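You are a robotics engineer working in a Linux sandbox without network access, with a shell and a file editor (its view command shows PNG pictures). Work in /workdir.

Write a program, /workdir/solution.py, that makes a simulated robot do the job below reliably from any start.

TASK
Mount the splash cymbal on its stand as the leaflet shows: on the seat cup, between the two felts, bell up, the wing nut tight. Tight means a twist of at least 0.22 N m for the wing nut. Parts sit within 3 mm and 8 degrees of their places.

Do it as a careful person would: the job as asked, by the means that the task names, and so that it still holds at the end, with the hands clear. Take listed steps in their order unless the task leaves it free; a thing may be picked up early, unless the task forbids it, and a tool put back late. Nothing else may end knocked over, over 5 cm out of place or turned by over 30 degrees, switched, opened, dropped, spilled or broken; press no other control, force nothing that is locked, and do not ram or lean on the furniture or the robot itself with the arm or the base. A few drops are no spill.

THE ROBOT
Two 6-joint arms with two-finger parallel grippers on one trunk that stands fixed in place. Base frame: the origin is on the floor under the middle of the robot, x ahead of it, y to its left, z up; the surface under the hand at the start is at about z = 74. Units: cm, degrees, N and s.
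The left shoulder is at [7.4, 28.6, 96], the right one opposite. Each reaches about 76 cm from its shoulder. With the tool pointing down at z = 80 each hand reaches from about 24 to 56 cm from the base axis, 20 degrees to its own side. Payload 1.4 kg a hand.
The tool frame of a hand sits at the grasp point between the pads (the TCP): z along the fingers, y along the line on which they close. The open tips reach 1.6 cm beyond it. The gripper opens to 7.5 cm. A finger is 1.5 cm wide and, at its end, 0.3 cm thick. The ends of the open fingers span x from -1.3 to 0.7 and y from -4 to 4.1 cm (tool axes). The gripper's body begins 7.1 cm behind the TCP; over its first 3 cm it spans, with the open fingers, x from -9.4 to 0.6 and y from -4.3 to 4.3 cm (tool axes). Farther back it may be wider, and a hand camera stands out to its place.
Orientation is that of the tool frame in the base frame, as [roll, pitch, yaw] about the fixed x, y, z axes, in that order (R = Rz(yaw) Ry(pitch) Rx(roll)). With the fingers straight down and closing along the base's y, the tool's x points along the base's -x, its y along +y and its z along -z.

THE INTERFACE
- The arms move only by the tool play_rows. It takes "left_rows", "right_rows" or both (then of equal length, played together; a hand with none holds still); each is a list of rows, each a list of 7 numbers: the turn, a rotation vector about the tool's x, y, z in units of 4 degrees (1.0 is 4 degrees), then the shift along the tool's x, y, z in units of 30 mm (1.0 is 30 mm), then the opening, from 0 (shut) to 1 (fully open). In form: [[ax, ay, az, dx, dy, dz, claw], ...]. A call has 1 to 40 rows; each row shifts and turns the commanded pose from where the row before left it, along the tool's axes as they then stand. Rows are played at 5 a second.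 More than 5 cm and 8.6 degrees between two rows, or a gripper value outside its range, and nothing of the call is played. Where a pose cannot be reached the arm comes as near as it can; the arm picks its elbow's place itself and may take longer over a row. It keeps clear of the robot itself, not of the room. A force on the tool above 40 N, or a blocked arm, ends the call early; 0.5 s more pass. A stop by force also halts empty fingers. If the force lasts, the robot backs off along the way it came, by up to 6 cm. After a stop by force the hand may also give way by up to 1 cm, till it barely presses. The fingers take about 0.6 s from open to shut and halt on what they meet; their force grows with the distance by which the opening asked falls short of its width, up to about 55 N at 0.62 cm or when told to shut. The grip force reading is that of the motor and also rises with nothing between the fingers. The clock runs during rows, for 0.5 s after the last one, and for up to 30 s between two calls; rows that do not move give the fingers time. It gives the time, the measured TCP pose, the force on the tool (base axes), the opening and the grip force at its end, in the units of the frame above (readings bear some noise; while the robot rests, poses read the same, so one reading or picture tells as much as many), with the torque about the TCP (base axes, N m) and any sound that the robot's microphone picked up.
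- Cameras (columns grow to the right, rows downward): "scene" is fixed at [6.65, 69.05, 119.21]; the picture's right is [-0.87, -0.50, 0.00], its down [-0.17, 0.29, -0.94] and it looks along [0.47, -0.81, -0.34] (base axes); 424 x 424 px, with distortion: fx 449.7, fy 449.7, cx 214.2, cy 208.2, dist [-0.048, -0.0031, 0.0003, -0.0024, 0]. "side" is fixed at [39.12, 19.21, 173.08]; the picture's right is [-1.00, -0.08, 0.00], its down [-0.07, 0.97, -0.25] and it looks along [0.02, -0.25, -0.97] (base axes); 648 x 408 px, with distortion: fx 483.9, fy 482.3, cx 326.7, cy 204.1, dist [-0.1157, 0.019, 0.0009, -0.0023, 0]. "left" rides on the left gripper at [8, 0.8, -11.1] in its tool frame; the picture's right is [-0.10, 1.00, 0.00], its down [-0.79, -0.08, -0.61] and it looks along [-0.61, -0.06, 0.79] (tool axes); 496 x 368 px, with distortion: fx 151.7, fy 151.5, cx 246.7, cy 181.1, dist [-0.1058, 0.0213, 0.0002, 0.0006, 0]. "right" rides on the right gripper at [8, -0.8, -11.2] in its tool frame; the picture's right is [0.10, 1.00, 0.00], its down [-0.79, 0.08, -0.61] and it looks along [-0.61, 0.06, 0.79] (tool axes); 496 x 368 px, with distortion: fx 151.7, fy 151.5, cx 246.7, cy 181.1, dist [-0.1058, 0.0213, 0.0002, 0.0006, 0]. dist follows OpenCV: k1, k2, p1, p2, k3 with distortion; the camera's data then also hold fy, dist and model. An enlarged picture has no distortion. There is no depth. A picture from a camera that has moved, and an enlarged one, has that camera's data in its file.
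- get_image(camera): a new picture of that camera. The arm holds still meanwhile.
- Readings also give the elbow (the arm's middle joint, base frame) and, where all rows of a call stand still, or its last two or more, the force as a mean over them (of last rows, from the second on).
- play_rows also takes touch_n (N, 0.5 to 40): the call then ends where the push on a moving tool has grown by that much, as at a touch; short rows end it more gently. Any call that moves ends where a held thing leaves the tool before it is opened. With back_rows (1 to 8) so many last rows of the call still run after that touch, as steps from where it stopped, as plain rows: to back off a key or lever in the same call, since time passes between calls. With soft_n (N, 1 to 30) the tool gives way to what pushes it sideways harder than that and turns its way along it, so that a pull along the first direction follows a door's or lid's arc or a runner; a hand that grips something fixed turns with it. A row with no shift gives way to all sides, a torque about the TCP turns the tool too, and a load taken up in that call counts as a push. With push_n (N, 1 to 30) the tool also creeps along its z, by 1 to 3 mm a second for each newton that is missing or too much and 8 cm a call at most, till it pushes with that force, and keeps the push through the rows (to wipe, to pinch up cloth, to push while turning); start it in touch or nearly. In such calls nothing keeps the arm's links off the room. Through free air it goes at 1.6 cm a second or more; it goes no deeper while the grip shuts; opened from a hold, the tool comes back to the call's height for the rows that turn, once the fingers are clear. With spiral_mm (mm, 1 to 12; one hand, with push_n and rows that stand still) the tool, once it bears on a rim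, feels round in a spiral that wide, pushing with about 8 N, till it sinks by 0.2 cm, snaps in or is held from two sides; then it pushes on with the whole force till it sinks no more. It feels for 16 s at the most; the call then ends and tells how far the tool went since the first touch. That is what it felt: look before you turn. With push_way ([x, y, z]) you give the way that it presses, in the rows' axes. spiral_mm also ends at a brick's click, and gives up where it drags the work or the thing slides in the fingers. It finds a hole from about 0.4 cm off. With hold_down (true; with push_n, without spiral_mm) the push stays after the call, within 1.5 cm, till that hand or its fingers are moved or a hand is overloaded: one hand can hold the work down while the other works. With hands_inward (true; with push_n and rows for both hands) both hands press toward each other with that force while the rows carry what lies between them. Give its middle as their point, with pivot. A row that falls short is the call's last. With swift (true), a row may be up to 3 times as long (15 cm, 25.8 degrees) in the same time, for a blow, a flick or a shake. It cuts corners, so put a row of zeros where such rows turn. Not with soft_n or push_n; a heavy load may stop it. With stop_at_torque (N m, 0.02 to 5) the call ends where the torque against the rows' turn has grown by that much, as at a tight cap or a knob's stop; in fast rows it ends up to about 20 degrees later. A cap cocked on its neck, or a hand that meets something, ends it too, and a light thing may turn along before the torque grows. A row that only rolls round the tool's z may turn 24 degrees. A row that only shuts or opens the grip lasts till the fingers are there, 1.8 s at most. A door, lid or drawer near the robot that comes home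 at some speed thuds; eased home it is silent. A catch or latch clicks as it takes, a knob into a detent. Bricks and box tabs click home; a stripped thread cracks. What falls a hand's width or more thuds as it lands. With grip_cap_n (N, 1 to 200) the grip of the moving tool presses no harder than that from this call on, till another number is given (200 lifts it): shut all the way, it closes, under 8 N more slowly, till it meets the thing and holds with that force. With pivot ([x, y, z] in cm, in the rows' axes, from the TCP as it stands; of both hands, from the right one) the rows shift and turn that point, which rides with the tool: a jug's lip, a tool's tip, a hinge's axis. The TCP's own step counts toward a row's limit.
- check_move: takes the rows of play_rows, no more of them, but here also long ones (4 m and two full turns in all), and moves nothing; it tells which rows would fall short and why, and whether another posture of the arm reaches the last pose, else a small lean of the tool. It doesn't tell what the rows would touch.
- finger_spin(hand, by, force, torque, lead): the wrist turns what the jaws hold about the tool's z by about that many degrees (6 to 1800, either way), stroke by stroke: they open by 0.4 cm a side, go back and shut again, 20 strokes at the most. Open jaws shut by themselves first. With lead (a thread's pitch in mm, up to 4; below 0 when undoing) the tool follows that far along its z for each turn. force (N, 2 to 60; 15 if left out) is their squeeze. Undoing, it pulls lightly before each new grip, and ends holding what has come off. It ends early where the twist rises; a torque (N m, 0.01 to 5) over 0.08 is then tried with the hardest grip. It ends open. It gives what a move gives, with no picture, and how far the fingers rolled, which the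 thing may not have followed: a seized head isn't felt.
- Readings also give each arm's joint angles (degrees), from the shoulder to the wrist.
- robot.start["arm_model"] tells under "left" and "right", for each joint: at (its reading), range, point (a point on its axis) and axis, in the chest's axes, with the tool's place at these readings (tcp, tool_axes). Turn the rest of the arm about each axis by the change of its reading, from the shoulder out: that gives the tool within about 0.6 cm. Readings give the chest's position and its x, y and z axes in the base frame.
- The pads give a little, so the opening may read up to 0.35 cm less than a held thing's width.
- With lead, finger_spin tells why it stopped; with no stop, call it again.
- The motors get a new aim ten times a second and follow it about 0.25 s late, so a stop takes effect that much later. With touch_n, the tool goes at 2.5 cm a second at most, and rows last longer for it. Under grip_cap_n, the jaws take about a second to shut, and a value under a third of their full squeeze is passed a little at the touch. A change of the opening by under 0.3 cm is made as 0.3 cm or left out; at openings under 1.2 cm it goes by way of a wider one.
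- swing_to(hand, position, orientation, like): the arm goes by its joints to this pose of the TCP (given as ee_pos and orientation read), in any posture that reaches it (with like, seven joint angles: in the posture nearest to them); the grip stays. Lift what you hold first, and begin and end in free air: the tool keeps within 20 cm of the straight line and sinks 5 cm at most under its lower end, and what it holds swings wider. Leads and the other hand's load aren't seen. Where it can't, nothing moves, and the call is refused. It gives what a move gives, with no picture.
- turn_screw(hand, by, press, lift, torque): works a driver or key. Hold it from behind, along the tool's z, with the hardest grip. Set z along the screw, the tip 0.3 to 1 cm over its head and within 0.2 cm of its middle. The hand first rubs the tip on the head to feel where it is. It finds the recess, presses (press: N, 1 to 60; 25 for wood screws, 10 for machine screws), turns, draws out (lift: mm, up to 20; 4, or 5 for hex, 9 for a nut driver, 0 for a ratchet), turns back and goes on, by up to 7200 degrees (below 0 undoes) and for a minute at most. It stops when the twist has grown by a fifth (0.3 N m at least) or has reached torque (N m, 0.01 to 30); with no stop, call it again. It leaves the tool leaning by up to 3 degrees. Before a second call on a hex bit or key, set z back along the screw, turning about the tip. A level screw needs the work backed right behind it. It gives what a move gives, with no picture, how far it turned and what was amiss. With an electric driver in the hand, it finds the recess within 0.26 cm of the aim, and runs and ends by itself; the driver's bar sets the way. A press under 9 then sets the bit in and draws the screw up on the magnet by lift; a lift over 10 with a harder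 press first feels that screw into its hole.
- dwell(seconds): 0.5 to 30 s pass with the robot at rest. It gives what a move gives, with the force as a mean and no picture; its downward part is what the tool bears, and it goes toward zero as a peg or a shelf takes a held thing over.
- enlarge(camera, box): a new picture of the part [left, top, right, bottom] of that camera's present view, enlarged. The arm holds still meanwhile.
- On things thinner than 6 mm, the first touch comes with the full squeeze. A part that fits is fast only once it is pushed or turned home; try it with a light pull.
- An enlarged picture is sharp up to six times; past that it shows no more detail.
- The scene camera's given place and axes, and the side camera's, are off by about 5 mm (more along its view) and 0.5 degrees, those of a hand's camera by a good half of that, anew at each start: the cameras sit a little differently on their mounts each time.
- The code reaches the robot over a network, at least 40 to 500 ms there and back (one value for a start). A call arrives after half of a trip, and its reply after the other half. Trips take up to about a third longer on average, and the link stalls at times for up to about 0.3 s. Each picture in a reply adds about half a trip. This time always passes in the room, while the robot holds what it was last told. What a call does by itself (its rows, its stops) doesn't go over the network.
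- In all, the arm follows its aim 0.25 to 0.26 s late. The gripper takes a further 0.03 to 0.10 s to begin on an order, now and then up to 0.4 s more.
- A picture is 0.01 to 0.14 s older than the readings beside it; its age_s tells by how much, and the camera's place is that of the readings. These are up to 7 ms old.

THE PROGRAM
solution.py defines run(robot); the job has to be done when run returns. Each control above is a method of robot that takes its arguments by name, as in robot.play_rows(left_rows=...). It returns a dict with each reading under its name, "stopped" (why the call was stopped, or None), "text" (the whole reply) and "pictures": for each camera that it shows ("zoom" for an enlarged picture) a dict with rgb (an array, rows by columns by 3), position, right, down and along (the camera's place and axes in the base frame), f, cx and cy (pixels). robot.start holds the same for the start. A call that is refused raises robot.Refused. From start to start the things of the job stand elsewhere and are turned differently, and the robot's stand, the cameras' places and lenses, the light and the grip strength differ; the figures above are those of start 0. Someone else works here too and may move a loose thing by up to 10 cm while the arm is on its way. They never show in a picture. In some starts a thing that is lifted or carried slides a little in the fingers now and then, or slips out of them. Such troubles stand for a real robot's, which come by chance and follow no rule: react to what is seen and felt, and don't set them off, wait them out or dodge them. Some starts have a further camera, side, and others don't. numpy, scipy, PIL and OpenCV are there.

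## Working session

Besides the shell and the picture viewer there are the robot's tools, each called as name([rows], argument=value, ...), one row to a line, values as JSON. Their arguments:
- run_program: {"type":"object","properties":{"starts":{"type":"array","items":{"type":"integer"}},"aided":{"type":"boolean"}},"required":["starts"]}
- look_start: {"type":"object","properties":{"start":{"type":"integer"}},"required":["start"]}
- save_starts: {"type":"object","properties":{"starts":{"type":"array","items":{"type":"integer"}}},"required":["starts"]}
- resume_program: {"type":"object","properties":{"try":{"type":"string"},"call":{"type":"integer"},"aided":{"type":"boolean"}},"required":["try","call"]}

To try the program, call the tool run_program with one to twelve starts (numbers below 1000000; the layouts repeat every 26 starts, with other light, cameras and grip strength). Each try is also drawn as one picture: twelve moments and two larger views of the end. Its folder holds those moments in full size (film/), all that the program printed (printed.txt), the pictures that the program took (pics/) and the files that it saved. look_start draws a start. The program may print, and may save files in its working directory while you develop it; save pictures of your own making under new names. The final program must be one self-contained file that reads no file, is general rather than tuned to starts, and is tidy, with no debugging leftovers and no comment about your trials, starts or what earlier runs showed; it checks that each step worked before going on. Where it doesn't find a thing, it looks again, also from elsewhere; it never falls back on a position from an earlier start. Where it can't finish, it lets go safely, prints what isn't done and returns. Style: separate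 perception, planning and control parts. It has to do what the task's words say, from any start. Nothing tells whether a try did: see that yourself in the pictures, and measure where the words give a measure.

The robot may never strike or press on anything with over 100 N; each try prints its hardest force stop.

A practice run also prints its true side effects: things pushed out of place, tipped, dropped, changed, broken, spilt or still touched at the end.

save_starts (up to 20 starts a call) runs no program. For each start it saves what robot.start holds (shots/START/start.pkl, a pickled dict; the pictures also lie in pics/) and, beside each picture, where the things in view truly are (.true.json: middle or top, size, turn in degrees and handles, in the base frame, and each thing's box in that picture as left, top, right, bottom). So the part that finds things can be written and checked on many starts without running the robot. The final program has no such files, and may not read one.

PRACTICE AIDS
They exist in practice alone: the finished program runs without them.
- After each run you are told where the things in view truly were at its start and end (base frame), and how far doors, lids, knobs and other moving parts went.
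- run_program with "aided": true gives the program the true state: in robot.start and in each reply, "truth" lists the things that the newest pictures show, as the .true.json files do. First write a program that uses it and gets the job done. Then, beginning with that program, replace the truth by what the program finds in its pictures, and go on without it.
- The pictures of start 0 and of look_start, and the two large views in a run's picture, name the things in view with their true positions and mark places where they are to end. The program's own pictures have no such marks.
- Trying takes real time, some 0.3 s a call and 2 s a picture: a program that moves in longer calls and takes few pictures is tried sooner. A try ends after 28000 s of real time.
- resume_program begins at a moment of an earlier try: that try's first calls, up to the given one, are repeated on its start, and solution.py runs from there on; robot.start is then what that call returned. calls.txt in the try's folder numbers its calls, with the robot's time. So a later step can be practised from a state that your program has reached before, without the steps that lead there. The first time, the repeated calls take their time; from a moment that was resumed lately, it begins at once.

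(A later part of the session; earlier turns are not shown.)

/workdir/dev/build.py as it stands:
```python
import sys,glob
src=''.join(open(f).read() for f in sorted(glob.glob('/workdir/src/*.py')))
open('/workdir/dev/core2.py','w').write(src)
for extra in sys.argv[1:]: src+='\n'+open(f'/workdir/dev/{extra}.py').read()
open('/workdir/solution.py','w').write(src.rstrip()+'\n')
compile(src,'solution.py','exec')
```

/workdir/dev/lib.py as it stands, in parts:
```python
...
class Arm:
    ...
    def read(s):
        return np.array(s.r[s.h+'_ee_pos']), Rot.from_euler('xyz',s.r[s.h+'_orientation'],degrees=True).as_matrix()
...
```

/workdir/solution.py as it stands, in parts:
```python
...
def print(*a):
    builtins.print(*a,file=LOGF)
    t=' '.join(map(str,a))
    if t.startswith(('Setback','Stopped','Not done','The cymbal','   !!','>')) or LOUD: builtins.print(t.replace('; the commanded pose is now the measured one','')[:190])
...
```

```bash
cd /workdir; grep -v cand runs/089_start253/log.txt | cut -c1-190 | head -60; grep cand runs/089_start253/log.txt | cut -c1-150 | head -40
```

```text
saved 476 survey
saved 476 mount0
saved 476 mount1
saved 476 mount2
saved 476 mount3
saved 476 fasten4
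#482 gauge wing nut False 0.30 rod 0.90 hole [ 0.03  0.   -1.  ] t0.0 y-149 d [0. 0. 0.] | truth [50.6, -9.9, 75.8] y114.0 t90 tint [0.21 0.27] [0.17 0.3 ]
#486 find wing nut r 0.2269230769230769 0.73 [0.11 0.14] [ 51.4  -10.32  75.8 ] t90 y115 | truth [50.6, -9.9, 75.8] y114.0 t90
#491 confirm wing nut r az101 l3 True 0.80 [ 0.   -0.21 -0.28] t91 [array([0.15, 0.21], dtype=float32)]
#497 take True w 1.48 F [0.5, 0.0, 1.1] off [-0.04 -0.07  0.3 ]
#500 lifted 1.48 | truth [50.7, -10.0, 79.9] y105.0 t90
   !! 502 ['stopped in row 9 (right hand): the held thing left the tool; the commanded pose is now the measured one']
Setback: the wing nut left the fingers.
> lost wing nut at [ 53.05 -12.67  83.  ] w 0.0 from [ 51.4  -10.32  75.8 ] stand [40.5   1.32] now [51.8, -13.9, 74.9] yaw139.0 tilt90
#513 gauge wing nut True 0.35 rod 0.96 hole [-0.45 -0.49 -1.73] t21.8 y-119 d [-0.49 -0.48 -0.73] | truth [51.8, -13.9, 74.9] y139.0 t90 tint [0.46 0.09] [0.2  0.25]
#517 find wing nut r 0.2263975155279503 0.73 [0.15 0.22] [ 51.75 -14.67  75.83] t90 y-39 | truth [51.8, -13.9, 74.9] y139.0 t90
#522 confirm wing nut r az60 l49 True 0.79 [ 0.79  0.21 -0.91] t90 [array([0.21, 0.33], dtype=float32)]
#528 take True w 2.77 F [-0.8, -0.6, 4.8] off [ 0.59  0.3  -0.  ]
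#531 lifted 2.77 | truth [51.7, -15.0, 78.7] y153.0 t88
#539 down az84 l26 2.77 [ 42.88 -19.34  76.39] t15 | truth [41.4, -18.5, 76.3] y-11.0 t19 [-0.3, -0.4, 2.2]
#544 find wing nut r 0.2807017543859649 0.78 [0.05 0.04] [ 42.59 -19.52  76.04] t3 y168 | truth [41.8, -18.8, 76.1] y-13.0 t0
#550 confirm wing nut r az78 l32 True 0.77 [-0.19  0.3   0.  ] t1 [array([0.12, 0.19], dtype=float32)]
#554 take True w 4.48 F [-0.9, -0.2, 0.1] off [-0.04  0.09  0.01]
#563 gauge wing nut True 0.77 rod 0.94 hole [0.42 0.21 2.15] t2.7 y174 d [ 0.26 -0.08  0.03] | truth [40.4, 2.2, 95.1] y-6.0 t2 tint [0.13 0.23] [0.13 0.21]
#572 gauge wing nut True 0.81 rod 0.93 hole [0.03 0.06 0.79] t0.1 y172 d [-0.05  0.04 -0.02] | truth [40.1, 2.1, 93.7] y-8.0 t1 tint [0.12 0.22] [0.07 0.23]
#578 gauge wing nut True 0.74 rod 0.94 hole [-0.01  0.06 -0.28] t1.8 y173 d [0.04 0.02 0.05] | truth [40.0, 2.0, 92.6] y-8.0 t0 tint [0.19 0.35] [0.09 0.17]
#578 lower True az92 l31 F [1.6, -0.8, 3.2] w 4.48
#588 screw r False az92 l31 -> az-19 l31 w 4.45 T [ 0.01  0.03  0.01  0.06  0.01 -0.02  0.07  0.03 -0.04] Fz 1.1 lat 3.2 [40.0, 2.0, 83.3] yaw-90.0 tilt0 drift [-0.11 -0.13]
#590 engage True [0.05]
#596 gauge wing nut True 0.82 rod 0.94 hole [-0.04  0.02 -0.3 ] t1.3 y63 d [-0.02 -0.03  0.06] | truth [40.0, 2.0, 92.6] y-117.0 t0 tint [0.14 0.12] [0.06 0.17]
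#601 look r board 0.98 stand 0.35 d [-0.08  0.06  0.02] [-0.06  0.03  0.15]
#602 gauge wing nut True 0.78 rod 0.40 hole [ 0.07  0.07 -0.34] t1.3 y64 d [ 0.07  0.05 -0.04] | truth [40.0, 2.0, 92.6] y-117.0 t0 tint [0.17 0.19]
#606 gauge wing nut True 0.75 rod 0.85 hole [ 0.03  0.07 -0.29] t1.0 y65 d [0.03 0.07 0.06] | truth [40.0, 2.0, 92.6] y-117.0 t0 tint [0.17 0.25]
#616 screw r False az65 l34 -> az-2 l33 w 1.79 T [0.02 0.04 0.05 0.08 0.07 0.06] Fz 2.2 lat 3.7 [40.0, 2.0, 83.3] yaw-90.0 tilt0 drift [ 0.01 -0.02]
#620 gauge wing nut True 0.74 rod 0.95 hole [-0.01 -0.12 -0.21] t1.2 y-2 d [-0.   -0.12  0.18] | truth [40.0, 2.0, 92.6] y175.0 t0 tint [0.16 0.17]
#631 screw r False az88 l33 -> az-2 l32 w 4.48 T [0.05 0.07 0.07 0.07 0.06 0.06 0.01 0.  ] Fz 2.3 lat 3.5 [40.0, 2.0, 83.3] yaw-90.0 tilt0 drift [ 0.01 -0.02]
#635 gauge wing nut True 0.68 rod 0.88 hole [ 0.01  0.05 -0.33] t1.2 y-93 d [0.01 0.05 0.01] | truth [40.0, 2.0, 92.5] y85.0 t0 tint [0.21 0.35]
#646 screw r False az87 l33 -> az-3 l33 w 1.79 T [0.03 0.09 0.07 0.03 0.05 0.08 0.03 0.  ] Fz 2.4 lat 3.6 [40.0, 2.0, 83.3] yaw-90.0 tilt0 drift [ 0.01 -0.01]
#650 gauge wing nut True 0.74 rod 0.95 hole [-0.01 -0.13 -0.27] t1.2 y178 d [-0.02 -0.12  0.19] | truth [40.0, 2.0, 92.5] y-4.0 t0 tint [0.15 0.18]
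#662 screw r False az88 l33 -> az-2 l32 w 4.45 T [0.03 0.02 0.05 0.05 0.07 0.04 0.03 0.06] Fz 2.3 lat 2.2 [40.0, 2.0, 83.3] yaw-90.0 tilt0 drift [ 0.01 -0.  ]
#666 gauge wing nut True 0.65 rod 0.72 hole [-0.02  0.12 -0.43] t1.4 y86 d [-0.01  0.13 -0.06] | truth [40.0, 2.0, 92.5] y-94.0 t0 tint [0.19 0.34]
#676 screw r False az88 l33 -> az-1 l33 w 1.79 T [-0.02  0.01  0.11  0.04  0.06  0.06  0.06  0.03] Fz 1.9 lat 2.9 [40.0, 2.0, 83.3] yaw-90.0 tilt0 drift [ 0.02 -0.  ]
#680 gauge wing nut True 0.77 rod 0.93 hole [-0.01 -0.13 -0.33] t1.2 y-1 d [-0.01 -0.13  0.19] | truth [40.0, 2.0, 92.5] y177.0 t0 tint [0.18 0.16]
#691 screw r False az89 l33 -> az-2 l33 w 4.45 T [0.01 0.07 0.06 0.08 0.08 0.07 0.05 0.06] Fz 2.3 lat 3.2 [40.0, 2.0, 83.3] yaw-90.0 tilt0 drift [0.02 0.  ]
#695 gauge wing nut True 0.69 rod 0.75 hole [-0.04  0.08 -0.47] t1.4 y-92 d [-0.04  0.08 -0.04] | truth [40.0, 2.0, 92.4] y86.0 t0 tint [0.22 0.35]
#706 screw r False az89 l33 -> az-2 l32 w 1.79 T [0.06 0.02 0.06 0.03 0.06 0.02 0.04 0.06] Fz 2.3 lat 3.5 [40.0, 2.1, 83.3] yaw-90.0 tilt0 drift [0.02 0.  ]
#710 gauge wing nut True 0.76 rod 0.85 hole [-0.03 -0.12 -0.4 ] t1.2 y178 d [-0.03 -0.12  0.13] | truth [40.0, 2.1, 92.4] y-4.0 t0 tint [0.15 0.2 ]
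#720 screw r False az88 l33 -> az-1 l32 w 4.45 T [0.01 0.09 0.11 0.05 0.1  0.01 0.08 0.06] Fz 2.4 lat 2.5 [40.0, 2.1, 83.3] yaw-90.0 tilt0 drift [0.02 0.01]
#724 gauge wing nut True 0.69 rod 0.72 hole [-0.05  0.09 -0.51] t1.3 y87 d [-0.03  0.09 -0.04] | truth [40.0, 2.1, 92.4] y-95.0 t0 tint [0.22 0.26]
#733 screw r False az88 l33 -> az-1 l33 w 1.79 T [0.02 0.03 0.06 0.05 0.07 0.04 0.05] Fz 2.6 lat 3.2 [40.0, 2.1, 83.3] yaw-90.0 tilt0 drift [0.03 0.01]
#737 gauge wing nut True 0.73 rod 0.82 hole [-0.05 -0.14 -0.48] t1.4 y-2 d [-0.06 -0.13  0.13] | truth [40.0, 2.1, 92.3] y176.0 t0 tint [0.13 0.2 ]
#748 screw r False az89 l33 -> az-1 l32 w 4.48 T [0.04 0.02 0.07 0.07 0.06 0.06 0.06 0.  ] Fz 2.0 lat 4.0 [40.0, 2.1, 83.3] yaw-90.0 tilt0 drift [0.03 0.01]
#752 gauge wing nut True 0.74 rod 0.75 hole [-0.07  0.06 -0.58] t1.5 y-93 d [-0.06  0.06 -0.03] | truth [40.0, 2.1, 92.3] y85.0 t0 tint [0.25 0.34]
#763 screw r False az87 l33 -> az-3 l32 w 1.79 T [0.04 0.04 0.05 0.06 0.04 0.04 0.05] Fz 0.8 lat 3.7 [40.0, 2.1, 83.3] yaw-90.0 tilt0 drift [0.04 0.01]
#767 gauge wing nut True 0.75 rod 0.72 hole [-0.03 -0.12 -0.52] t1.3 y179 d [-0.05 -0.12  0.18] | truth [40.0, 2.1, 92.3] y-4.0 t0 tint [0.15 0.21]
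#778 screw r False az89 l33 -> az-2 l32 w 4.48 T [0.08 0.07 0.03 0.05 0.07 0.07 0.05 0.04] Fz 1.9 lat 4.3 [40.0, 2.1, 83.3] yaw-90.0 tilt0 drift [0.03 0.02]
#782 gauge wing nut True 0.71 rod 0.80 hole [-0.02  0.05 -0.64] t1.4 y86 d [-0.04  0.05 -0.05] | truth [40.0, 2.1, 92.2] y-95.0 t0 tint [0.25 0.24]
#793 screw r False az87 l33 -> az-2 l32 w 1.79 T [0.01 0.02 0.07 0.06 0.08 0.02 0.04] Fz 2.1 lat 2.6 [40.0, 2.1, 83.3] yaw-90.0 tilt0 drift [0.   0.02]
#797 gauge wing nut True 0.75 rod 0.78 hole [-0.04 -0.12 -0.59] t1.3 y-1 d [-0.03 -0.12  0.14] | truth [40.0, 2.1, 92.2] y176.0 t0 tint [0.12 0.21]
#808 screw r False az89 l33 -> az-2 l32 w 4.48 T [0.01 0.09 0.06 0.09 0.07 0.07 0.04 0.05] Fz 1.6 lat 4.5 [40.0, 2.1, 83.3] yaw-91.0 tilt0 drift [0.02 0.02]
#484 cand false ag 0.51 cr 0.00 chance 0.43 search 0.18 ratio 0.37 [37.88 -2.42 89.83] t91 [0.43 0.79]
#485 cand false ag 0.53 cr 1.00 chance 0.33 search 0.17 ratio 0.37 [43.52  2.66 77.28] t125 [0.11 0.14]
#486 cand TRUE ag 0.73 cr 1.00 chance 0.20 search 0.31 ratio 0.81 [ 51.4  -10.32  75.8 ] t90 [0.13 0.12]
#515 cand false ag 0.57 cr 0.00 chance 0.48 search 0.19 ratio 0.27 [37.47 -2.31 89.97] t91 [0.43 0.76]
#516 cand false ag 0.21 cr 1.00 chance 0.06 search 0.14 ratio 0.40 [ 50.8  -10.53  75.75] t129 [0.23 0.35]
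#517 cand TRUE ag 0.73 cr 1.00 chance 0.22 search 0.28 ratio 0.82 [ 51.75 -14.67  75.83] t90 [0.16 0.27]
#544 cand TRUE ag 0.78 cr 1.00 chance 0.20 search 0.36 ratio 0.99 [ 42.59 -19.52  76.04] t3 [0.08 0.14]
```

```bash
cd /workdir; python3 dev/build.py; awk 'length>120' solution.py; python3 -m pyflakes solution.py 2>&1 | head; python3 - <<'EOF'
import ast,re,collections
s=open('solution.py').read(); t=ast.parse(s)
names=[]
for n in ast.walk(t):
    if isinstance(n,(ast.FunctionDef,ast.ClassDef)): names.append(n.name)
    if isinstance(n,ast.Name) and isinstance(n.ctx,ast.Store): names.append(n.id)
    if isinstance(n,ast.Attribute) and isinstance(n.ctx,ast.Store): names.append(n.attr)
    if isinstance(n,(ast.Import,ast.ImportFrom)): names+= [a.asname or a.name for a in n.names]
for n in sorted(set(names)):
    if len(re.findall(r'\b'+re.escape(n)+r'\b',s))<2: print('once',n)
EOF
grep -n "#" solution.py | grep -v "====" | cut -c1-170 | head -70; grep -n "truth\|open(\|print(" solution.py; wc solution.py
```

```text
python3.13: No module named pyflakes
once __matmul__
once run
20:# Geometry
110:# Shapes
112:# A contour is a list of pieces (points, tangents, outward directions, look). The look names
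113:# the colour step across the outline; "edge" stands for any step.
250:    hold: float  # height of the point on the part's axis at which it is aimed
253:    widths: tuple  # least and most opening when it holds
254:    pad: tuple = (0, 0, 1)  # the point aimed at, in the tool frame
255:    depth: float = 0.0  # how far below the rod's top it brings the hole; none if it does not serve for mounting
256:    dip: float = 0.0  # tilt with which the part goes on the rod, to spare the wrist
266:    tint: tuple = (0.1, 0.12)  # how much redder than green, and greener than blue it is
267:    rests: tuple = ((0, 0),)  # tilt and roll of each way in which it can lie
268:    steady: float = 0.0  # the tilt from which it safely falls upright
269:    grip: Grip = None  # for taking it where it stands
270:    by_faces: Grip = None  # for taking it where it has fallen over
271:    hole: float = 0.0  # height at which the rod enters
272:    leans: tuple = (32, 39, 25, 45, 18, 50)  # the first is the best
273:    roll: float = 0.0  # of the left hand
281:        self.origin = None  # where it was last found lying
317:LEAFLET_GAP = 16.0  # the leaflet leans back from this far behind the board's middle
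320:FOOT_TOP = [(1, 1.8, 5.94), (2.7, 1.6, 1.145)]  # radii, heights
350:OVERTURNED = Pose(0.15 * UP, np.diag([1, -1, -1]))  # leaves the cymbal's rim where it is
357:ANYHOW = Grip(0.65, 6.2, 10, (0.3, 5), (0, 0, 1.6))  # for taking a small part out of an awkward place
358:STACK = [(CUP, COLLAR_TOP), (FELT, 13.09), (CYMBAL, 13.09), (FELT, 14.45), (NUT, 15.9)]  # heights on the stand
362:FINGER_SECTIONS = [(1.65, -0.65, 0.33), (-6, -8.6, 2.4), (-7.1, -9.6, 2.4)]  # z, back, thickness
366:HAND_BALLS = [(-4.4, 0, -10), (7.5, 0, -13), (-2, 0, -3)]  # the hand as balls of that radius
367:TRUNK = Hull(block((-15, 15.8), (-45, 45), (0, 100)))  # with the shoulders
381:# Perception: fitting outlines to pictures
385:LOOKS = {  # how the log colour steps on the way out of a body
553:# Perception: the scene
556:GLIMPSED, SEEN, SURE = 0.35, 0.5, 0.65  # levels of agreement between an outline and the picture
557:CONVINCING = 0.15  # a lead over the level asked for that ends a search
771:            cue -= np.maximum(*(percentile_filter(cue, 60, size) for size in ((45, 1), (1, 45))))  # the board's edges
773:            cue[abs(radius - STAND.radius) < 1.2] *= 0.3  # the rim of the stand's foot
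862:        leeway = 2 if part.kind is NUT else 1  # a nut on its thread must never be lifted
904:# Planning
907:LYING = 55  # the tilt from which a part has to be stood up
921:    STRETCHED = 23  # the elbow's angle at which the arm is all but straight
1023:    CLEAR = 2.5  # room round a travelling hand
1024:    EASY_REACH, ASIDE = 43, 21  # ahead of the robot and beside the stand, where a part can be gripped from any side
1025:    DETOURS = [(0, 0), (5, 0), (11, 0), (18, 0), (0, 6), (6, 7), (13, 9), (21, 9)]  # up, back
1026:    BOWS = list(product((8, 16, 24), (0, 10)))  # up, outward
1027:    VIEWPOINTS = [(-16, 18, 24, -10, 18), (-5, 25, 20, -25, 25), (-13, 32, 24, -15, 18)]  # off the board; azimuth, lean
1031:        self.scatter = 0.0  # chance added to the costs, so that a choice that keeps failing is varied
1300:# Control: the arms
1376:    STIFFNESS = np.array([80, 80, 80, 12, 10, 10])  # of the joints, N m per radian
1550:# Control: the job
1555:    ASKEW = 10  # degrees by which the grip may be out of square with the wings
1556:    TIGHT = 0.4  # N m beyond the joints' friction, well over the 0.22 N m asked for
1557:    LIGHT, FIRM = 3.0, 14.0  # N on the nut; the firm push keeps the loose stand from turning along
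1558:    SURVEYS = [(30, 18, 99, -10, 18), (34, 22, 103, -15, 28), (26, 24, 101, -20, 12)]  # left hand; azimuth, lean
1565:        self.twists = []  # readings while the nut runs free
1566:        self.strained = 0  # degrees turned against nearly the full twist
1602:    # Getting about and finding things
1674:    # Taking and putting down
1766:    # Putting a part on the rod
1844:    # Screwing the nut on
1901:            if width - arm.width > 0.4:  # jaws that snap shut across the wings turn the nut back
1938:        except Exception as trouble:  # whatever ends the job, the hands still have to let go
1591:                print(f"Setback: {setback}.")
1939:            print(f"Stopped: {trouble}.")
1940:    print("Not done: " + ", ".join(job.undone()) + "." if job.undone() else "The cymbal is mounted.")
 1940 11373 93178 solution.py
```

```bash
cd /workdir; cp -r src dev/src_090; cp solution.py dev/solution_090.py
```

```text
(no output)
```

run_program(starts=[299,300,301,302,303,304,305,306,307,308,309,310])

```text
start 299: the program ran to its end; ended at 1147 s after 690 calls; force stops 0; side effects: none; picture: runs/090_start299/film.png
truly, at the start (base frame, cm): seat cup middle [35.5, -10.5, 76.7], turned -90.0 degrees; cymbal felt middle [45.8, -9.1, 75.5], turned -80.0 degrees; splash cymbal middle [40.0, 20.0, 80.4], turned -90.0 degrees; cymbal felt middle [44.0, -19.0, 75.5], turned -90.0 degrees; wing nut middle [34.2, -18.4, 75.8], turned -24.0 degrees; cymbal stand middle [40.0, 2.0, 83.3], turned -90.0 degrees; grey parts board middle [40.0, 2.0, 77.8], turned -90.0 degrees; leaflet middle [69.9, -4.0, 87.3], turned -106.0 degrees
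truly, at the end (base frame, cm): seat cup middle [40.1, 2.1, 88.9], turned -79.0 degrees; cymbal felt middle [40.2, 2.1, 88.6], turned -68.0 degrees; splash cymbal middle [40.2, 2.1, 88.7], turned -114.0 degrees; cymbal felt middle [40.2, 2.1, 90.0], turned -69.0 degrees; wing nut middle [40.0, 2.1, 91.9], turned 147.0 degrees; address label middle [36.3, 69.0, 81.5], turned -90.0 degrees; label feeder middle [40.6, 69.0, 77.7], turned -90.0 degrees; cymbal stand middle [40.0, 2.1, 83.3], turned -91.0 degrees; grey parts board middle [40.0, 2.0, 77.8], turned -90.0 degrees
Setback: the stand is not where it was.
Setback: the seat cup is not where it was.
The cymbal is mounted.

start 300: the program ran to its end; ended at 997 s after 654 calls; force stops 0; side effects: none; picture: runs/090_start300/film.png
truly, at the start (base frame, cm): seat cup middle [40.5, -15.5, 76.7], turned -90.0 degrees; cymbal felt middle [49.2, -14.1, 75.5], turned -76.0 degrees; splash cymbal middle [45.0, 15.0, 80.4], turned -90.0 degrees; cymbal felt middle [49.0, -24.0, 75.5], turned -90.0 degrees; wing nut middle [40.0, -24.0, 76.1], turned -65.0 degrees; cymbal stand middle [45.0, -3.0, 83.3], turned -90.0 degrees; grey parts board middle [45.0, -3.0, 77.8], turned -90.0 degrees
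truly, at the end (base frame, cm): seat cup middle [45.1, -3.1, 88.9], turned -78.0 degrees; cymbal felt middle [45.2, -3.2, 88.6], turned -77.0 degrees; splash cymbal middle [45.2, -3.1, 88.7], turned -106.0 degrees; cymbal felt middle [45.2, -3.2, 90.0], turned -83.0 degrees; wing nut middle [45.1, -3.1, 91.9], turned -45.0 degrees; address label middle [41.3, 64.0, 81.5], turned -90.0 degrees; label feeder middle [45.6, 64.0, 77.7], turned -90.0 degrees; cymbal stand middle [45.1, -3.1, 83.3], turned -91.0 degrees
Setback: the felt left the fingers.
Setback: the felt left the fingers.
The cymbal is mounted.

start 301: the program ran to its end; ended at 971 s after 706 calls; force stops 0; side effects: none; picture: runs/090_start301/film.png
truly, at the start (base frame, cm): seat cup middle [44.1, -6.9, 76.7], turned -27.0 degrees; cymbal felt middle [55.0, -5.5, 75.5], turned -90.0 degrees; splash cymbal middle [50.0, 25.0, 80.4], turned -90.0 degrees; cymbal felt middle [54.0, -14.0, 75.5], turned -90.0 degrees; wing nut middle [45.0, -14.0, 76.1], turned -65.0 degrees; cymbal stand middle [50.0, 7.0, 83.3], turned -90.0 degrees; grey parts board middle [50.0, 7.0, 77.8], turned -90.0 degrees
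truly, at the end (base frame, cm): seat cup middle [50.1, 6.9, 88.9], turned -30.0 degrees; cymbal felt middle [50.1, 6.9, 88.6], turned -82.0 degrees; splash cymbal middle [50.1, 6.9, 88.7], turned -101.0 degrees; cymbal felt middle [50.1, 6.8, 90.0], turned -76.0 degrees; wing nut middle [50.0, 7.0, 91.9], turned -42.0 degrees; cymbal stand middle [50.0, 7.0, 83.3], turned -91.0 degrees; grey parts board middle [50.0, 7.0, 77.8], turned -90.0 degrees
The cymbal is mounted.

start 302: the program ran to its end; ended at 936 s after 626 calls; force stops 0; side effects: none; picture: runs/090_start302/film.png
truly, at the start (base frame, cm): seat cup middle [45.5, -5.5, 76.7], turned -90.0 degrees; cymbal felt middle [55.0, -5.5, 75.5], turned -90.0 degrees; splash cymbal middle [50.0, 25.0, 80.4], turned -90.0 degrees; cymbal felt middle [53.9, -15.5, 75.5], turned -93.0 degrees; wing nut middle [45.0, -14.0, 76.1], turned -65.0 degrees; cymbal stand middle [50.0, 7.0, 83.3], turned -90.0 degrees; grey parts board middle [50.0, 7.0, 77.8], turned -90.0 degrees
truly, at the end (base frame, cm): seat cup middle [50.1, 6.9, 88.9], turned -79.0 degrees; cymbal felt middle [50.0, 6.8, 88.6], turned -90.0 degrees; splash cymbal middle [50.2, 6.8, 88.7], turned -96.0 degrees; cymbal felt middle [50.1, 6.8, 90.0], turned -70.0 degrees; wing nut middle [50.1, 6.9, 91.9], turned -59.0 degrees; cymbal stand middle [50.1, 6.9, 83.3], turned -91.0 degrees; grey parts board middle [50.0, 7.0, 77.8], turned -90.0 degrees
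The cymbal is mounted.

start 303: the program ran to its end; ended at 1039 s after 651 calls; force stops 0; side effects: none; picture: runs/090_start303/film.png
truly, at the start (base frame, cm): seat cup middle [39.7, -11.2, 76.7], turned -41.0 degrees; cymbal felt middle [50.0, -10.5, 75.5], turned -90.0 degrees; splash cymbal middle [45.0, 20.0, 80.4], turned -90.0 degrees; cymbal felt middle [49.0, -19.0, 75.5], turned -90.0 degrees; wing nut middle [42.2, -19.4, 75.8], turned -4.0 degrees; cymbal stand middle [45.0, 2.0, 83.3], turned -90.0 degrees; grey parts board middle [45.0, 2.0, 77.8], turned -90.0 degrees
truly, at the end (base frame, cm): seat cup middle [45.1, 2.1, 88.9], turned -24.0 degrees; cymbal felt middle [45.1, 2.1, 88.6], turned -71.0 degrees; splash cymbal middle [45.2, 2.1, 88.7], turned -99.0 degrees; cymbal felt middle [45.2, 2.1, 90.0], turned -64.0 degrees; wing nut middle [45.1, 2.1, 91.9], turned 149.0 degrees; address label middle [41.3, 69.0, 81.5], turned -90.0 degrees; label feeder middle [45.6, 69.0, 77.7], turned -90.0 degrees; cymbal stand middle [45.1, 2.1, 83.3], turned -91.0 degrees
The cymbal is mounted.

start 304: the program ran to its end; ended at 1168 s after 745 calls; force stops 0; side effects: none; picture: runs/090_start304/film.png
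truly, at the start (base frame, cm): seat cup middle [40.5, -15.5, 76.7], turned -90.0 degrees; cymbal felt middle [48.5, -14.2, 75.5], turned -128.0 degrees; splash cymbal middle [45.0, 15.0, 80.4], turned -90.0 degrees; cymbal felt middle [47.9, -23.1, 75.5], turned 115.0 degrees; wing nut middle [42.3, -24.6, 75.8], turned -112.0 degrees; cymbal stand middle [45.0, -3.0, 83.3], turned -90.0 degrees; grey parts board middle [45.0, -3.0, 77.8], turned -90.0 degrees
truly, at the end (base frame, cm): seat cup middle [45.2, -3.1, 88.9], turned -82.0 degrees; cymbal felt middle [45.2, -3.2, 88.6], turned -118.0 degrees; splash cymbal middle [45.3, -3.2, 88.7], turned -104.0 degrees; cymbal felt middle [45.3, -3.2, 90.0], turned 66.0 degrees; wing nut middle [45.1, -3.1, 91.9], turned 141.0 degrees; address label middle [41.3, 64.0, 81.5], turned -90.0 degrees; label feeder middle [45.6, 64.0, 77.7], turned -90.0 degrees; cymbal stand middle [45.1, -3.1, 83.3], turned -91.0 degrees
Setback: the felt left the fingers.
Setback: the wing nut is not where it was.
Setback: the wing nut left the fingers.
Setback: the wing nut left the fingers.
The cymbal is mounted.

start 305: the program ran to its end; ended at 1167 s after 663 calls; force stops 0; side effects: none; picture: runs/090_start305/film.png
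truly, at the start (base frame, cm): seat cup middle [37.6, -10.8, 76.7], turned -62.0 degrees; cymbal felt middle [45.0, -10.5, 75.5], turned -90.0 degrees; splash cymbal middle [40.0, 20.0, 80.4], turned -90.0 degrees; cymbal felt middle [44.0, -19.0, 75.5], turned -90.0 degrees; wing nut middle [36.9, -20.5, 75.8], turned 116.0 degrees; cymbal stand middle [40.0, 2.0, 83.3], turned -90.0 degrees; grey parts board middle [40.0, 2.0, 77.8], turned -90.0 degrees
truly, at the end (base frame, cm): seat cup middle [40.1, 2.1, 88.9], turned -50.0 degrees; cymbal felt middle [40.2, 2.1, 88.6], turned -86.0 degrees; splash cymbal middle [40.2, 2.1, 88.7], turned -107.0 degrees; cymbal felt middle [40.2, 2.1, 90.0], turned -68.0 degrees; wing nut middle [40.1, 2.1, 91.9], turned 152.0 degrees; address label middle [36.3, 69.0, 81.5], turned -90.0 degrees; label feeder middle [40.6, 69.0, 77.7], turned -90.0 degrees; cymbal stand middle [40.1, 2.1, 83.3], turned -91.0 degrees; grey parts board middle [40.0, 2.0, 77.8], turned -90.0 degrees
The cymbal is mounted.

start 306: the program ran to its end; ended at 1063 s after 677 calls; force stops 0; side effects: none; picture: runs/090_start306/film.png
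truly, at the start (base frame, cm): seat cup middle [45.6, 1.1, 76.7], turned -52.0 degrees; cymbal felt middle [55.0, -0.5, 75.5], turned -90.0 degrees; splash cymbal middle [50.0, 30.0, 80.4], turned -90.0 degrees; cymbal felt middle [54.0, -9.0, 75.5], turned -90.0 degrees; wing nut middle [45.0, -9.0, 76.1], turned -65.0 degrees; cymbal stand middle [50.0, 12.0, 83.3], turned -90.0 degrees; grey parts board middle [50.0, 12.0, 77.8], turned -90.0 degrees
truly, at the end (base frame, cm): seat cup middle [50.1, 11.8, 88.9], turned -53.0 degrees; cymbal felt middle [50.2, 11.8, 88.6], turned -59.0 degrees; splash cymbal middle [50.2, 11.8, 88.7], turned -109.0 degrees; cymbal felt middle [50.1, 11.7, 90.0], turned -66.0 degrees; wing nut middle [50.1, 11.9, 91.9], turned -46.0 degrees; cymbal stand middle [50.1, 11.9, 83.3], turned -91.0 degrees; grey parts board middle [50.0, 12.0, 77.8], turned -90.0 degrees
Setback: the felt is not where it was.
The cymbal is mounted.

start 307: the program ran to its end; ended at 923 s after 668 calls; force stops 0; side effects: none; picture: runs/090_start307/film.png
truly, at the start (base frame, cm): seat cup middle [40.5, -10.5, 76.7], turned -90.0 degrees; cymbal felt middle [49.2, -12.3, 75.5], turned 93.0 degrees; splash cymbal middle [45.0, 20.0, 80.4], turned -90.0 degrees; cymbal felt middle [49.0, -19.0, 75.5], turned -90.0 degrees; wing nut middle [42.7, -19.1, 75.8], turned 114.0 degrees; cymbal stand middle [45.0, 2.0, 83.3], turned -90.0 degrees; grey parts board middle [45.0, 2.0, 77.8], turned -90.0 degrees; leaflet middle [73.5, 2.9, 87.3], turned -95.0 degrees
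truly, at the end (base frame, cm): seat cup middle [44.9, 1.9, 88.9], turned -81.0 degrees; cymbal felt middle [44.9, 1.8, 88.6], turned 93.0 degrees; splash cymbal middle [45.0, 1.9, 88.7], turned -101.0 degrees; cymbal felt middle [44.9, 1.9, 90.0], turned -76.0 degrees; wing nut middle [44.9, 2.0, 91.9], turned 141.0 degrees; address label middle [41.3, 69.0, 81.5], turned -90.0 degrees; label feeder middle [45.6, 69.0, 77.7], turned -90.0 degrees; cymbal stand middle [44.9, 2.0, 83.3], turned -91.0 degrees
The cymbal is mounted.

start 308: the program ran to its end; ended at 1090 s after 740 calls; force stops 0; side effects: none; picture: runs/090_start308/film.png
truly, at the start (base frame, cm): seat cup middle [41.9, -14.0, 76.7], turned -52.0 degrees; cymbal felt middle [50.0, -15.5, 75.5], turned -90.0 degrees; splash cymbal middle [45.0, 15.0, 80.4], turned -90.0 degrees; cymbal felt middle [49.0, -24.0, 75.5], turned -90.0 degrees; wing nut middle [42.5, -25.3, 75.8], turned 61.0 degrees; cymbal stand middle [45.0, -3.0, 83.3], turned -90.0 degrees; grey parts board middle [45.0, -3.0, 77.8], turned -90.0 degrees
truly, at the end (base frame, cm): seat cup middle [45.0, -3.1, 88.9], turned -35.0 degrees; cymbal felt middle [45.1, -3.1, 88.6], turned -73.0 degrees; splash cymbal middle [45.0, -3.1, 88.7], turned -102.0 degrees; cymbal felt middle [45.0, -3.1, 90.0], turned -68.0 degrees; wing nut middle [45.0, -3.1, 91.9], turned -43.0 degrees; address label middle [41.3, 64.0, 81.5], turned -90.0 degrees; label feeder middle [45.6, 64.0, 77.7], turned -90.0 degrees; cymbal stand middle [45.0, -3.1, 83.3], turned -91.0 degrees
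Setback: the wing nut left the fingers.
Setback: the wing nut left the fingers.
The cymbal is mounted.

start 309: the program ran to its end; ended at 920 s after 642 calls; force stops 0; side effects: none; picture: runs/090_start309/film.png
truly, at the start (base frame, cm): seat cup middle [35.5, -20.5, 76.7], turned -90.0 degrees; cymbal felt middle [45.0, -20.5, 75.5], turned -90.0 degrees; splash cymbal middle [40.0, 10.0, 80.4], turned -90.0 degrees; cymbal felt middle [44.0, -29.0, 75.5], turned -90.0 degrees; wing nut middle [35.0, -29.0, 76.1], turned -65.0 degrees; cymbal stand middle [40.0, -8.0, 83.3], turned -90.0 degrees; grey parts board middle [40.0, -8.0, 77.8], turned -90.0 degrees
truly, at the end (base frame, cm): seat cup middle [40.1, -8.2, 88.9], turned -127.0 degrees; cymbal felt middle [40.2, -8.2, 88.6], turned -75.0 degrees; splash cymbal middle [40.2, -8.2, 88.7], turned -104.0 degrees; cymbal felt middle [40.2, -8.2, 90.0], turned -55.0 degrees; wing nut middle [40.1, -8.2, 91.9], turned -40.0 degrees; label feeder middle [40.6, 59.0, 77.7], turned -90.0 degrees; cymbal stand middle [40.1, -8.2, 83.3], turned -91.0 degrees; grey parts board middle [40.0, -8.1, 77.8], turned -90.0 degrees
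The cymbal is mounted.

start 310: the program ran to its end; ended at 1191 s after 675 calls; force stops 0; side effects: none; picture: runs/090_start310/film.png
truly, at the start (base frame, cm): seat cup middle [44.2, -20.8, 76.7], turned -116.0 degrees; cymbal felt middle [55.0, -20.5, 75.5], turned -90.0 degrees; splash cymbal middle [50.0, 10.0, 80.4], turned -90.0 degrees; cymbal felt middle [53.0, -28.3, 75.5], turned -173.0 degrees; wing nut middle [44.4, -28.2, 75.8], turned 152.0 degrees; cymbal stand middle [50.0, -8.0, 83.3], turned -90.0 degrees; grey parts board middle [50.0, -8.0, 77.8], turned -90.0 degrees
truly, at the end (base frame, cm): seat cup middle [50.2, -7.9, 88.9], turned -86.0 degrees; cymbal felt middle [50.3, -7.8, 88.6], turned -85.0 degrees; splash cymbal middle [50.3, -7.9, 88.7], turned -62.0 degrees; cymbal felt middle [50.3, -7.9, 90.0], turned -163.0 degrees; wing nut middle [50.1, -7.9, 91.9], turned 125.0 degrees; address label middle [46.3, 59.0, 81.5], turned -90.0 degrees; label feeder middle [50.6, 59.0, 77.7], turned -90.0 degrees; cymbal stand middle [50.1, -7.9, 83.3], turned -91.0 degrees; grey parts board middle [50.0, -8.0, 77.8], turned -90.0 degrees
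Setback: the wing nut is not where it was.
The cymbal is mounted.
```

View /workdir/runs/090_start304/film.png

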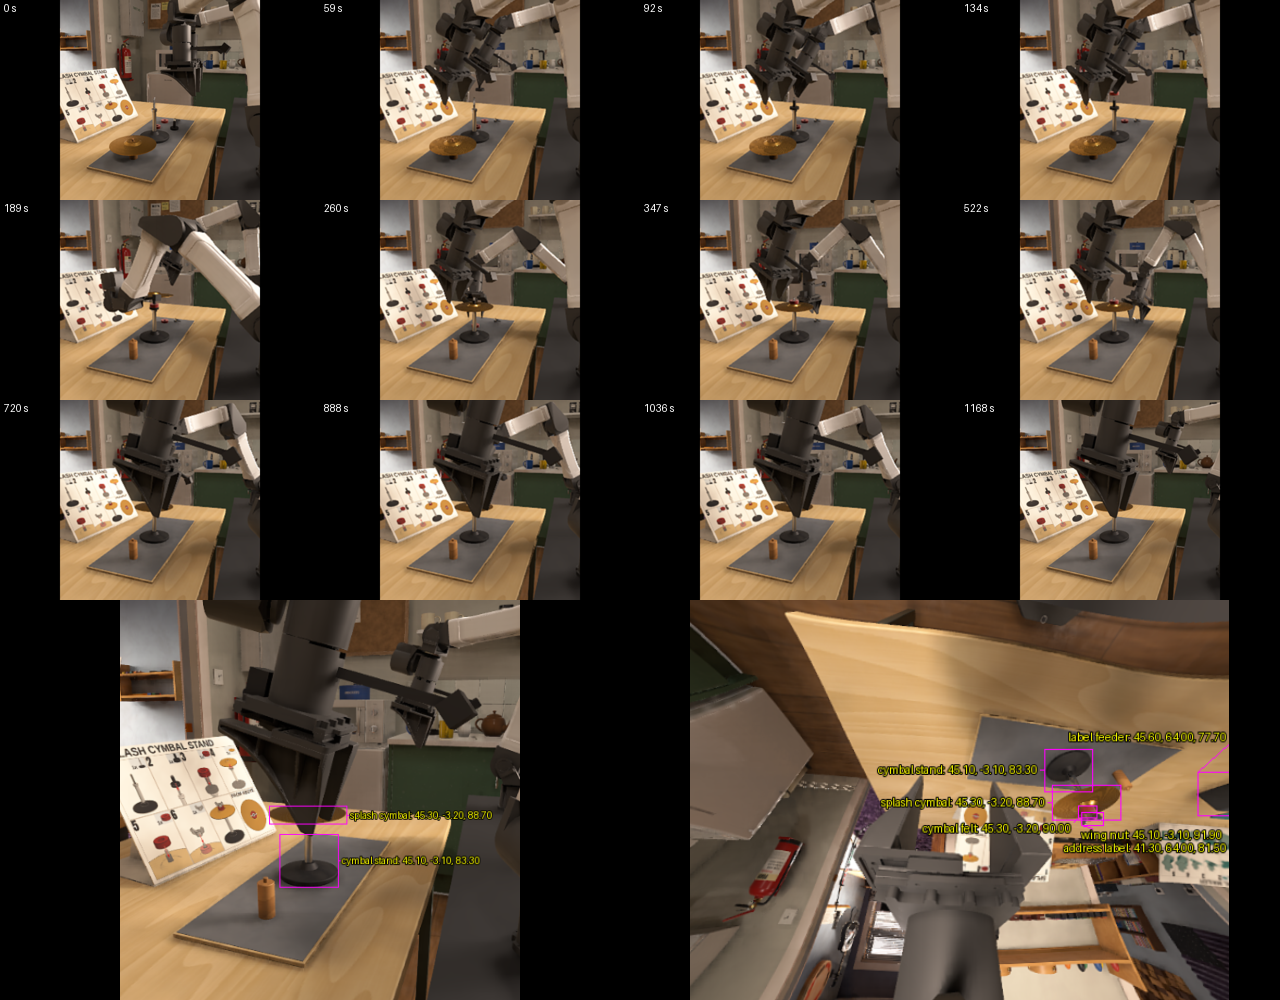

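```bash
cd /workdir; ls runs/090_start304 runs/090_start304/film; tail -12 runs/090_start304/calls.txt | cut -c1-260; cat runs/090_start304/printed.txt
```

```text
runs/090_start304:
calls.txt
film
film.png
pics
printed.txt
solution.py

runs/090_start304/film:
00_0s.png
01_59s.png
02_92s.png
03_134s.png
04_189s.png
05_260s.png
06_347s.png
07_522s.png
08_720s.png
09_888s.png
10_1036s.png
11_1168s.png
734 1149.7 s play_rows
735 1151.2 s play_rows
736 1152.6 s play_rows
737 1154.1 s play_rows
738 1155.3 s play_rows
739 1157.2 s play_rows
740 1158.5 s play_rows
741 1160.2 s play_rows
742 1160.3 s get_image
743 1160.6 s enlarge
744 1166.6 s play_rows
745 1168.0 s play_rows
Setback: the felt left the fingers.
Setback: the wing nut is not where it was.
Setback: the wing nut left the fingers.
Setback: the wing nut left the fingers.
The cymbal is mounted.
```

```bash
cd /workdir; ls runs/090_start304/pics | tail -5; cat > dev/t_end.py <<'EOF'
import sys,glob,cv2,numpy as np
ims=[]
for d in sorted(glob.glob(f'/workdir/runs/{sys.argv[1]}_start*')):
    f=sorted(glob.glob(d+'/pics/*zoom*.png'),key=lambda p:int(p.split('/')[-1].split('_')[0]))[-1]
    im=cv2.resize(cv2.imread(f),(400,297))[::-1,::-1].copy(); im=(255*(im/255)**.75).astype(np.uint8)
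    cv2.putText(im,d.split('start')[-1],(5,22),0,.7,(0,255,0),2); ims.append(im)
while len(ims)%4: ims.append(0*ims[0])
cv2.imwrite('/workdir/dev/end.png',np.vstack([np.hstack(ims[i:i+4]) for i in range(0,len(ims),4)]))
EOF
python3 dev/t_end.py 090
```

```text
784_zoom.png
797_right.json
797_right.png
798_zoom.json
798_zoom.png
```

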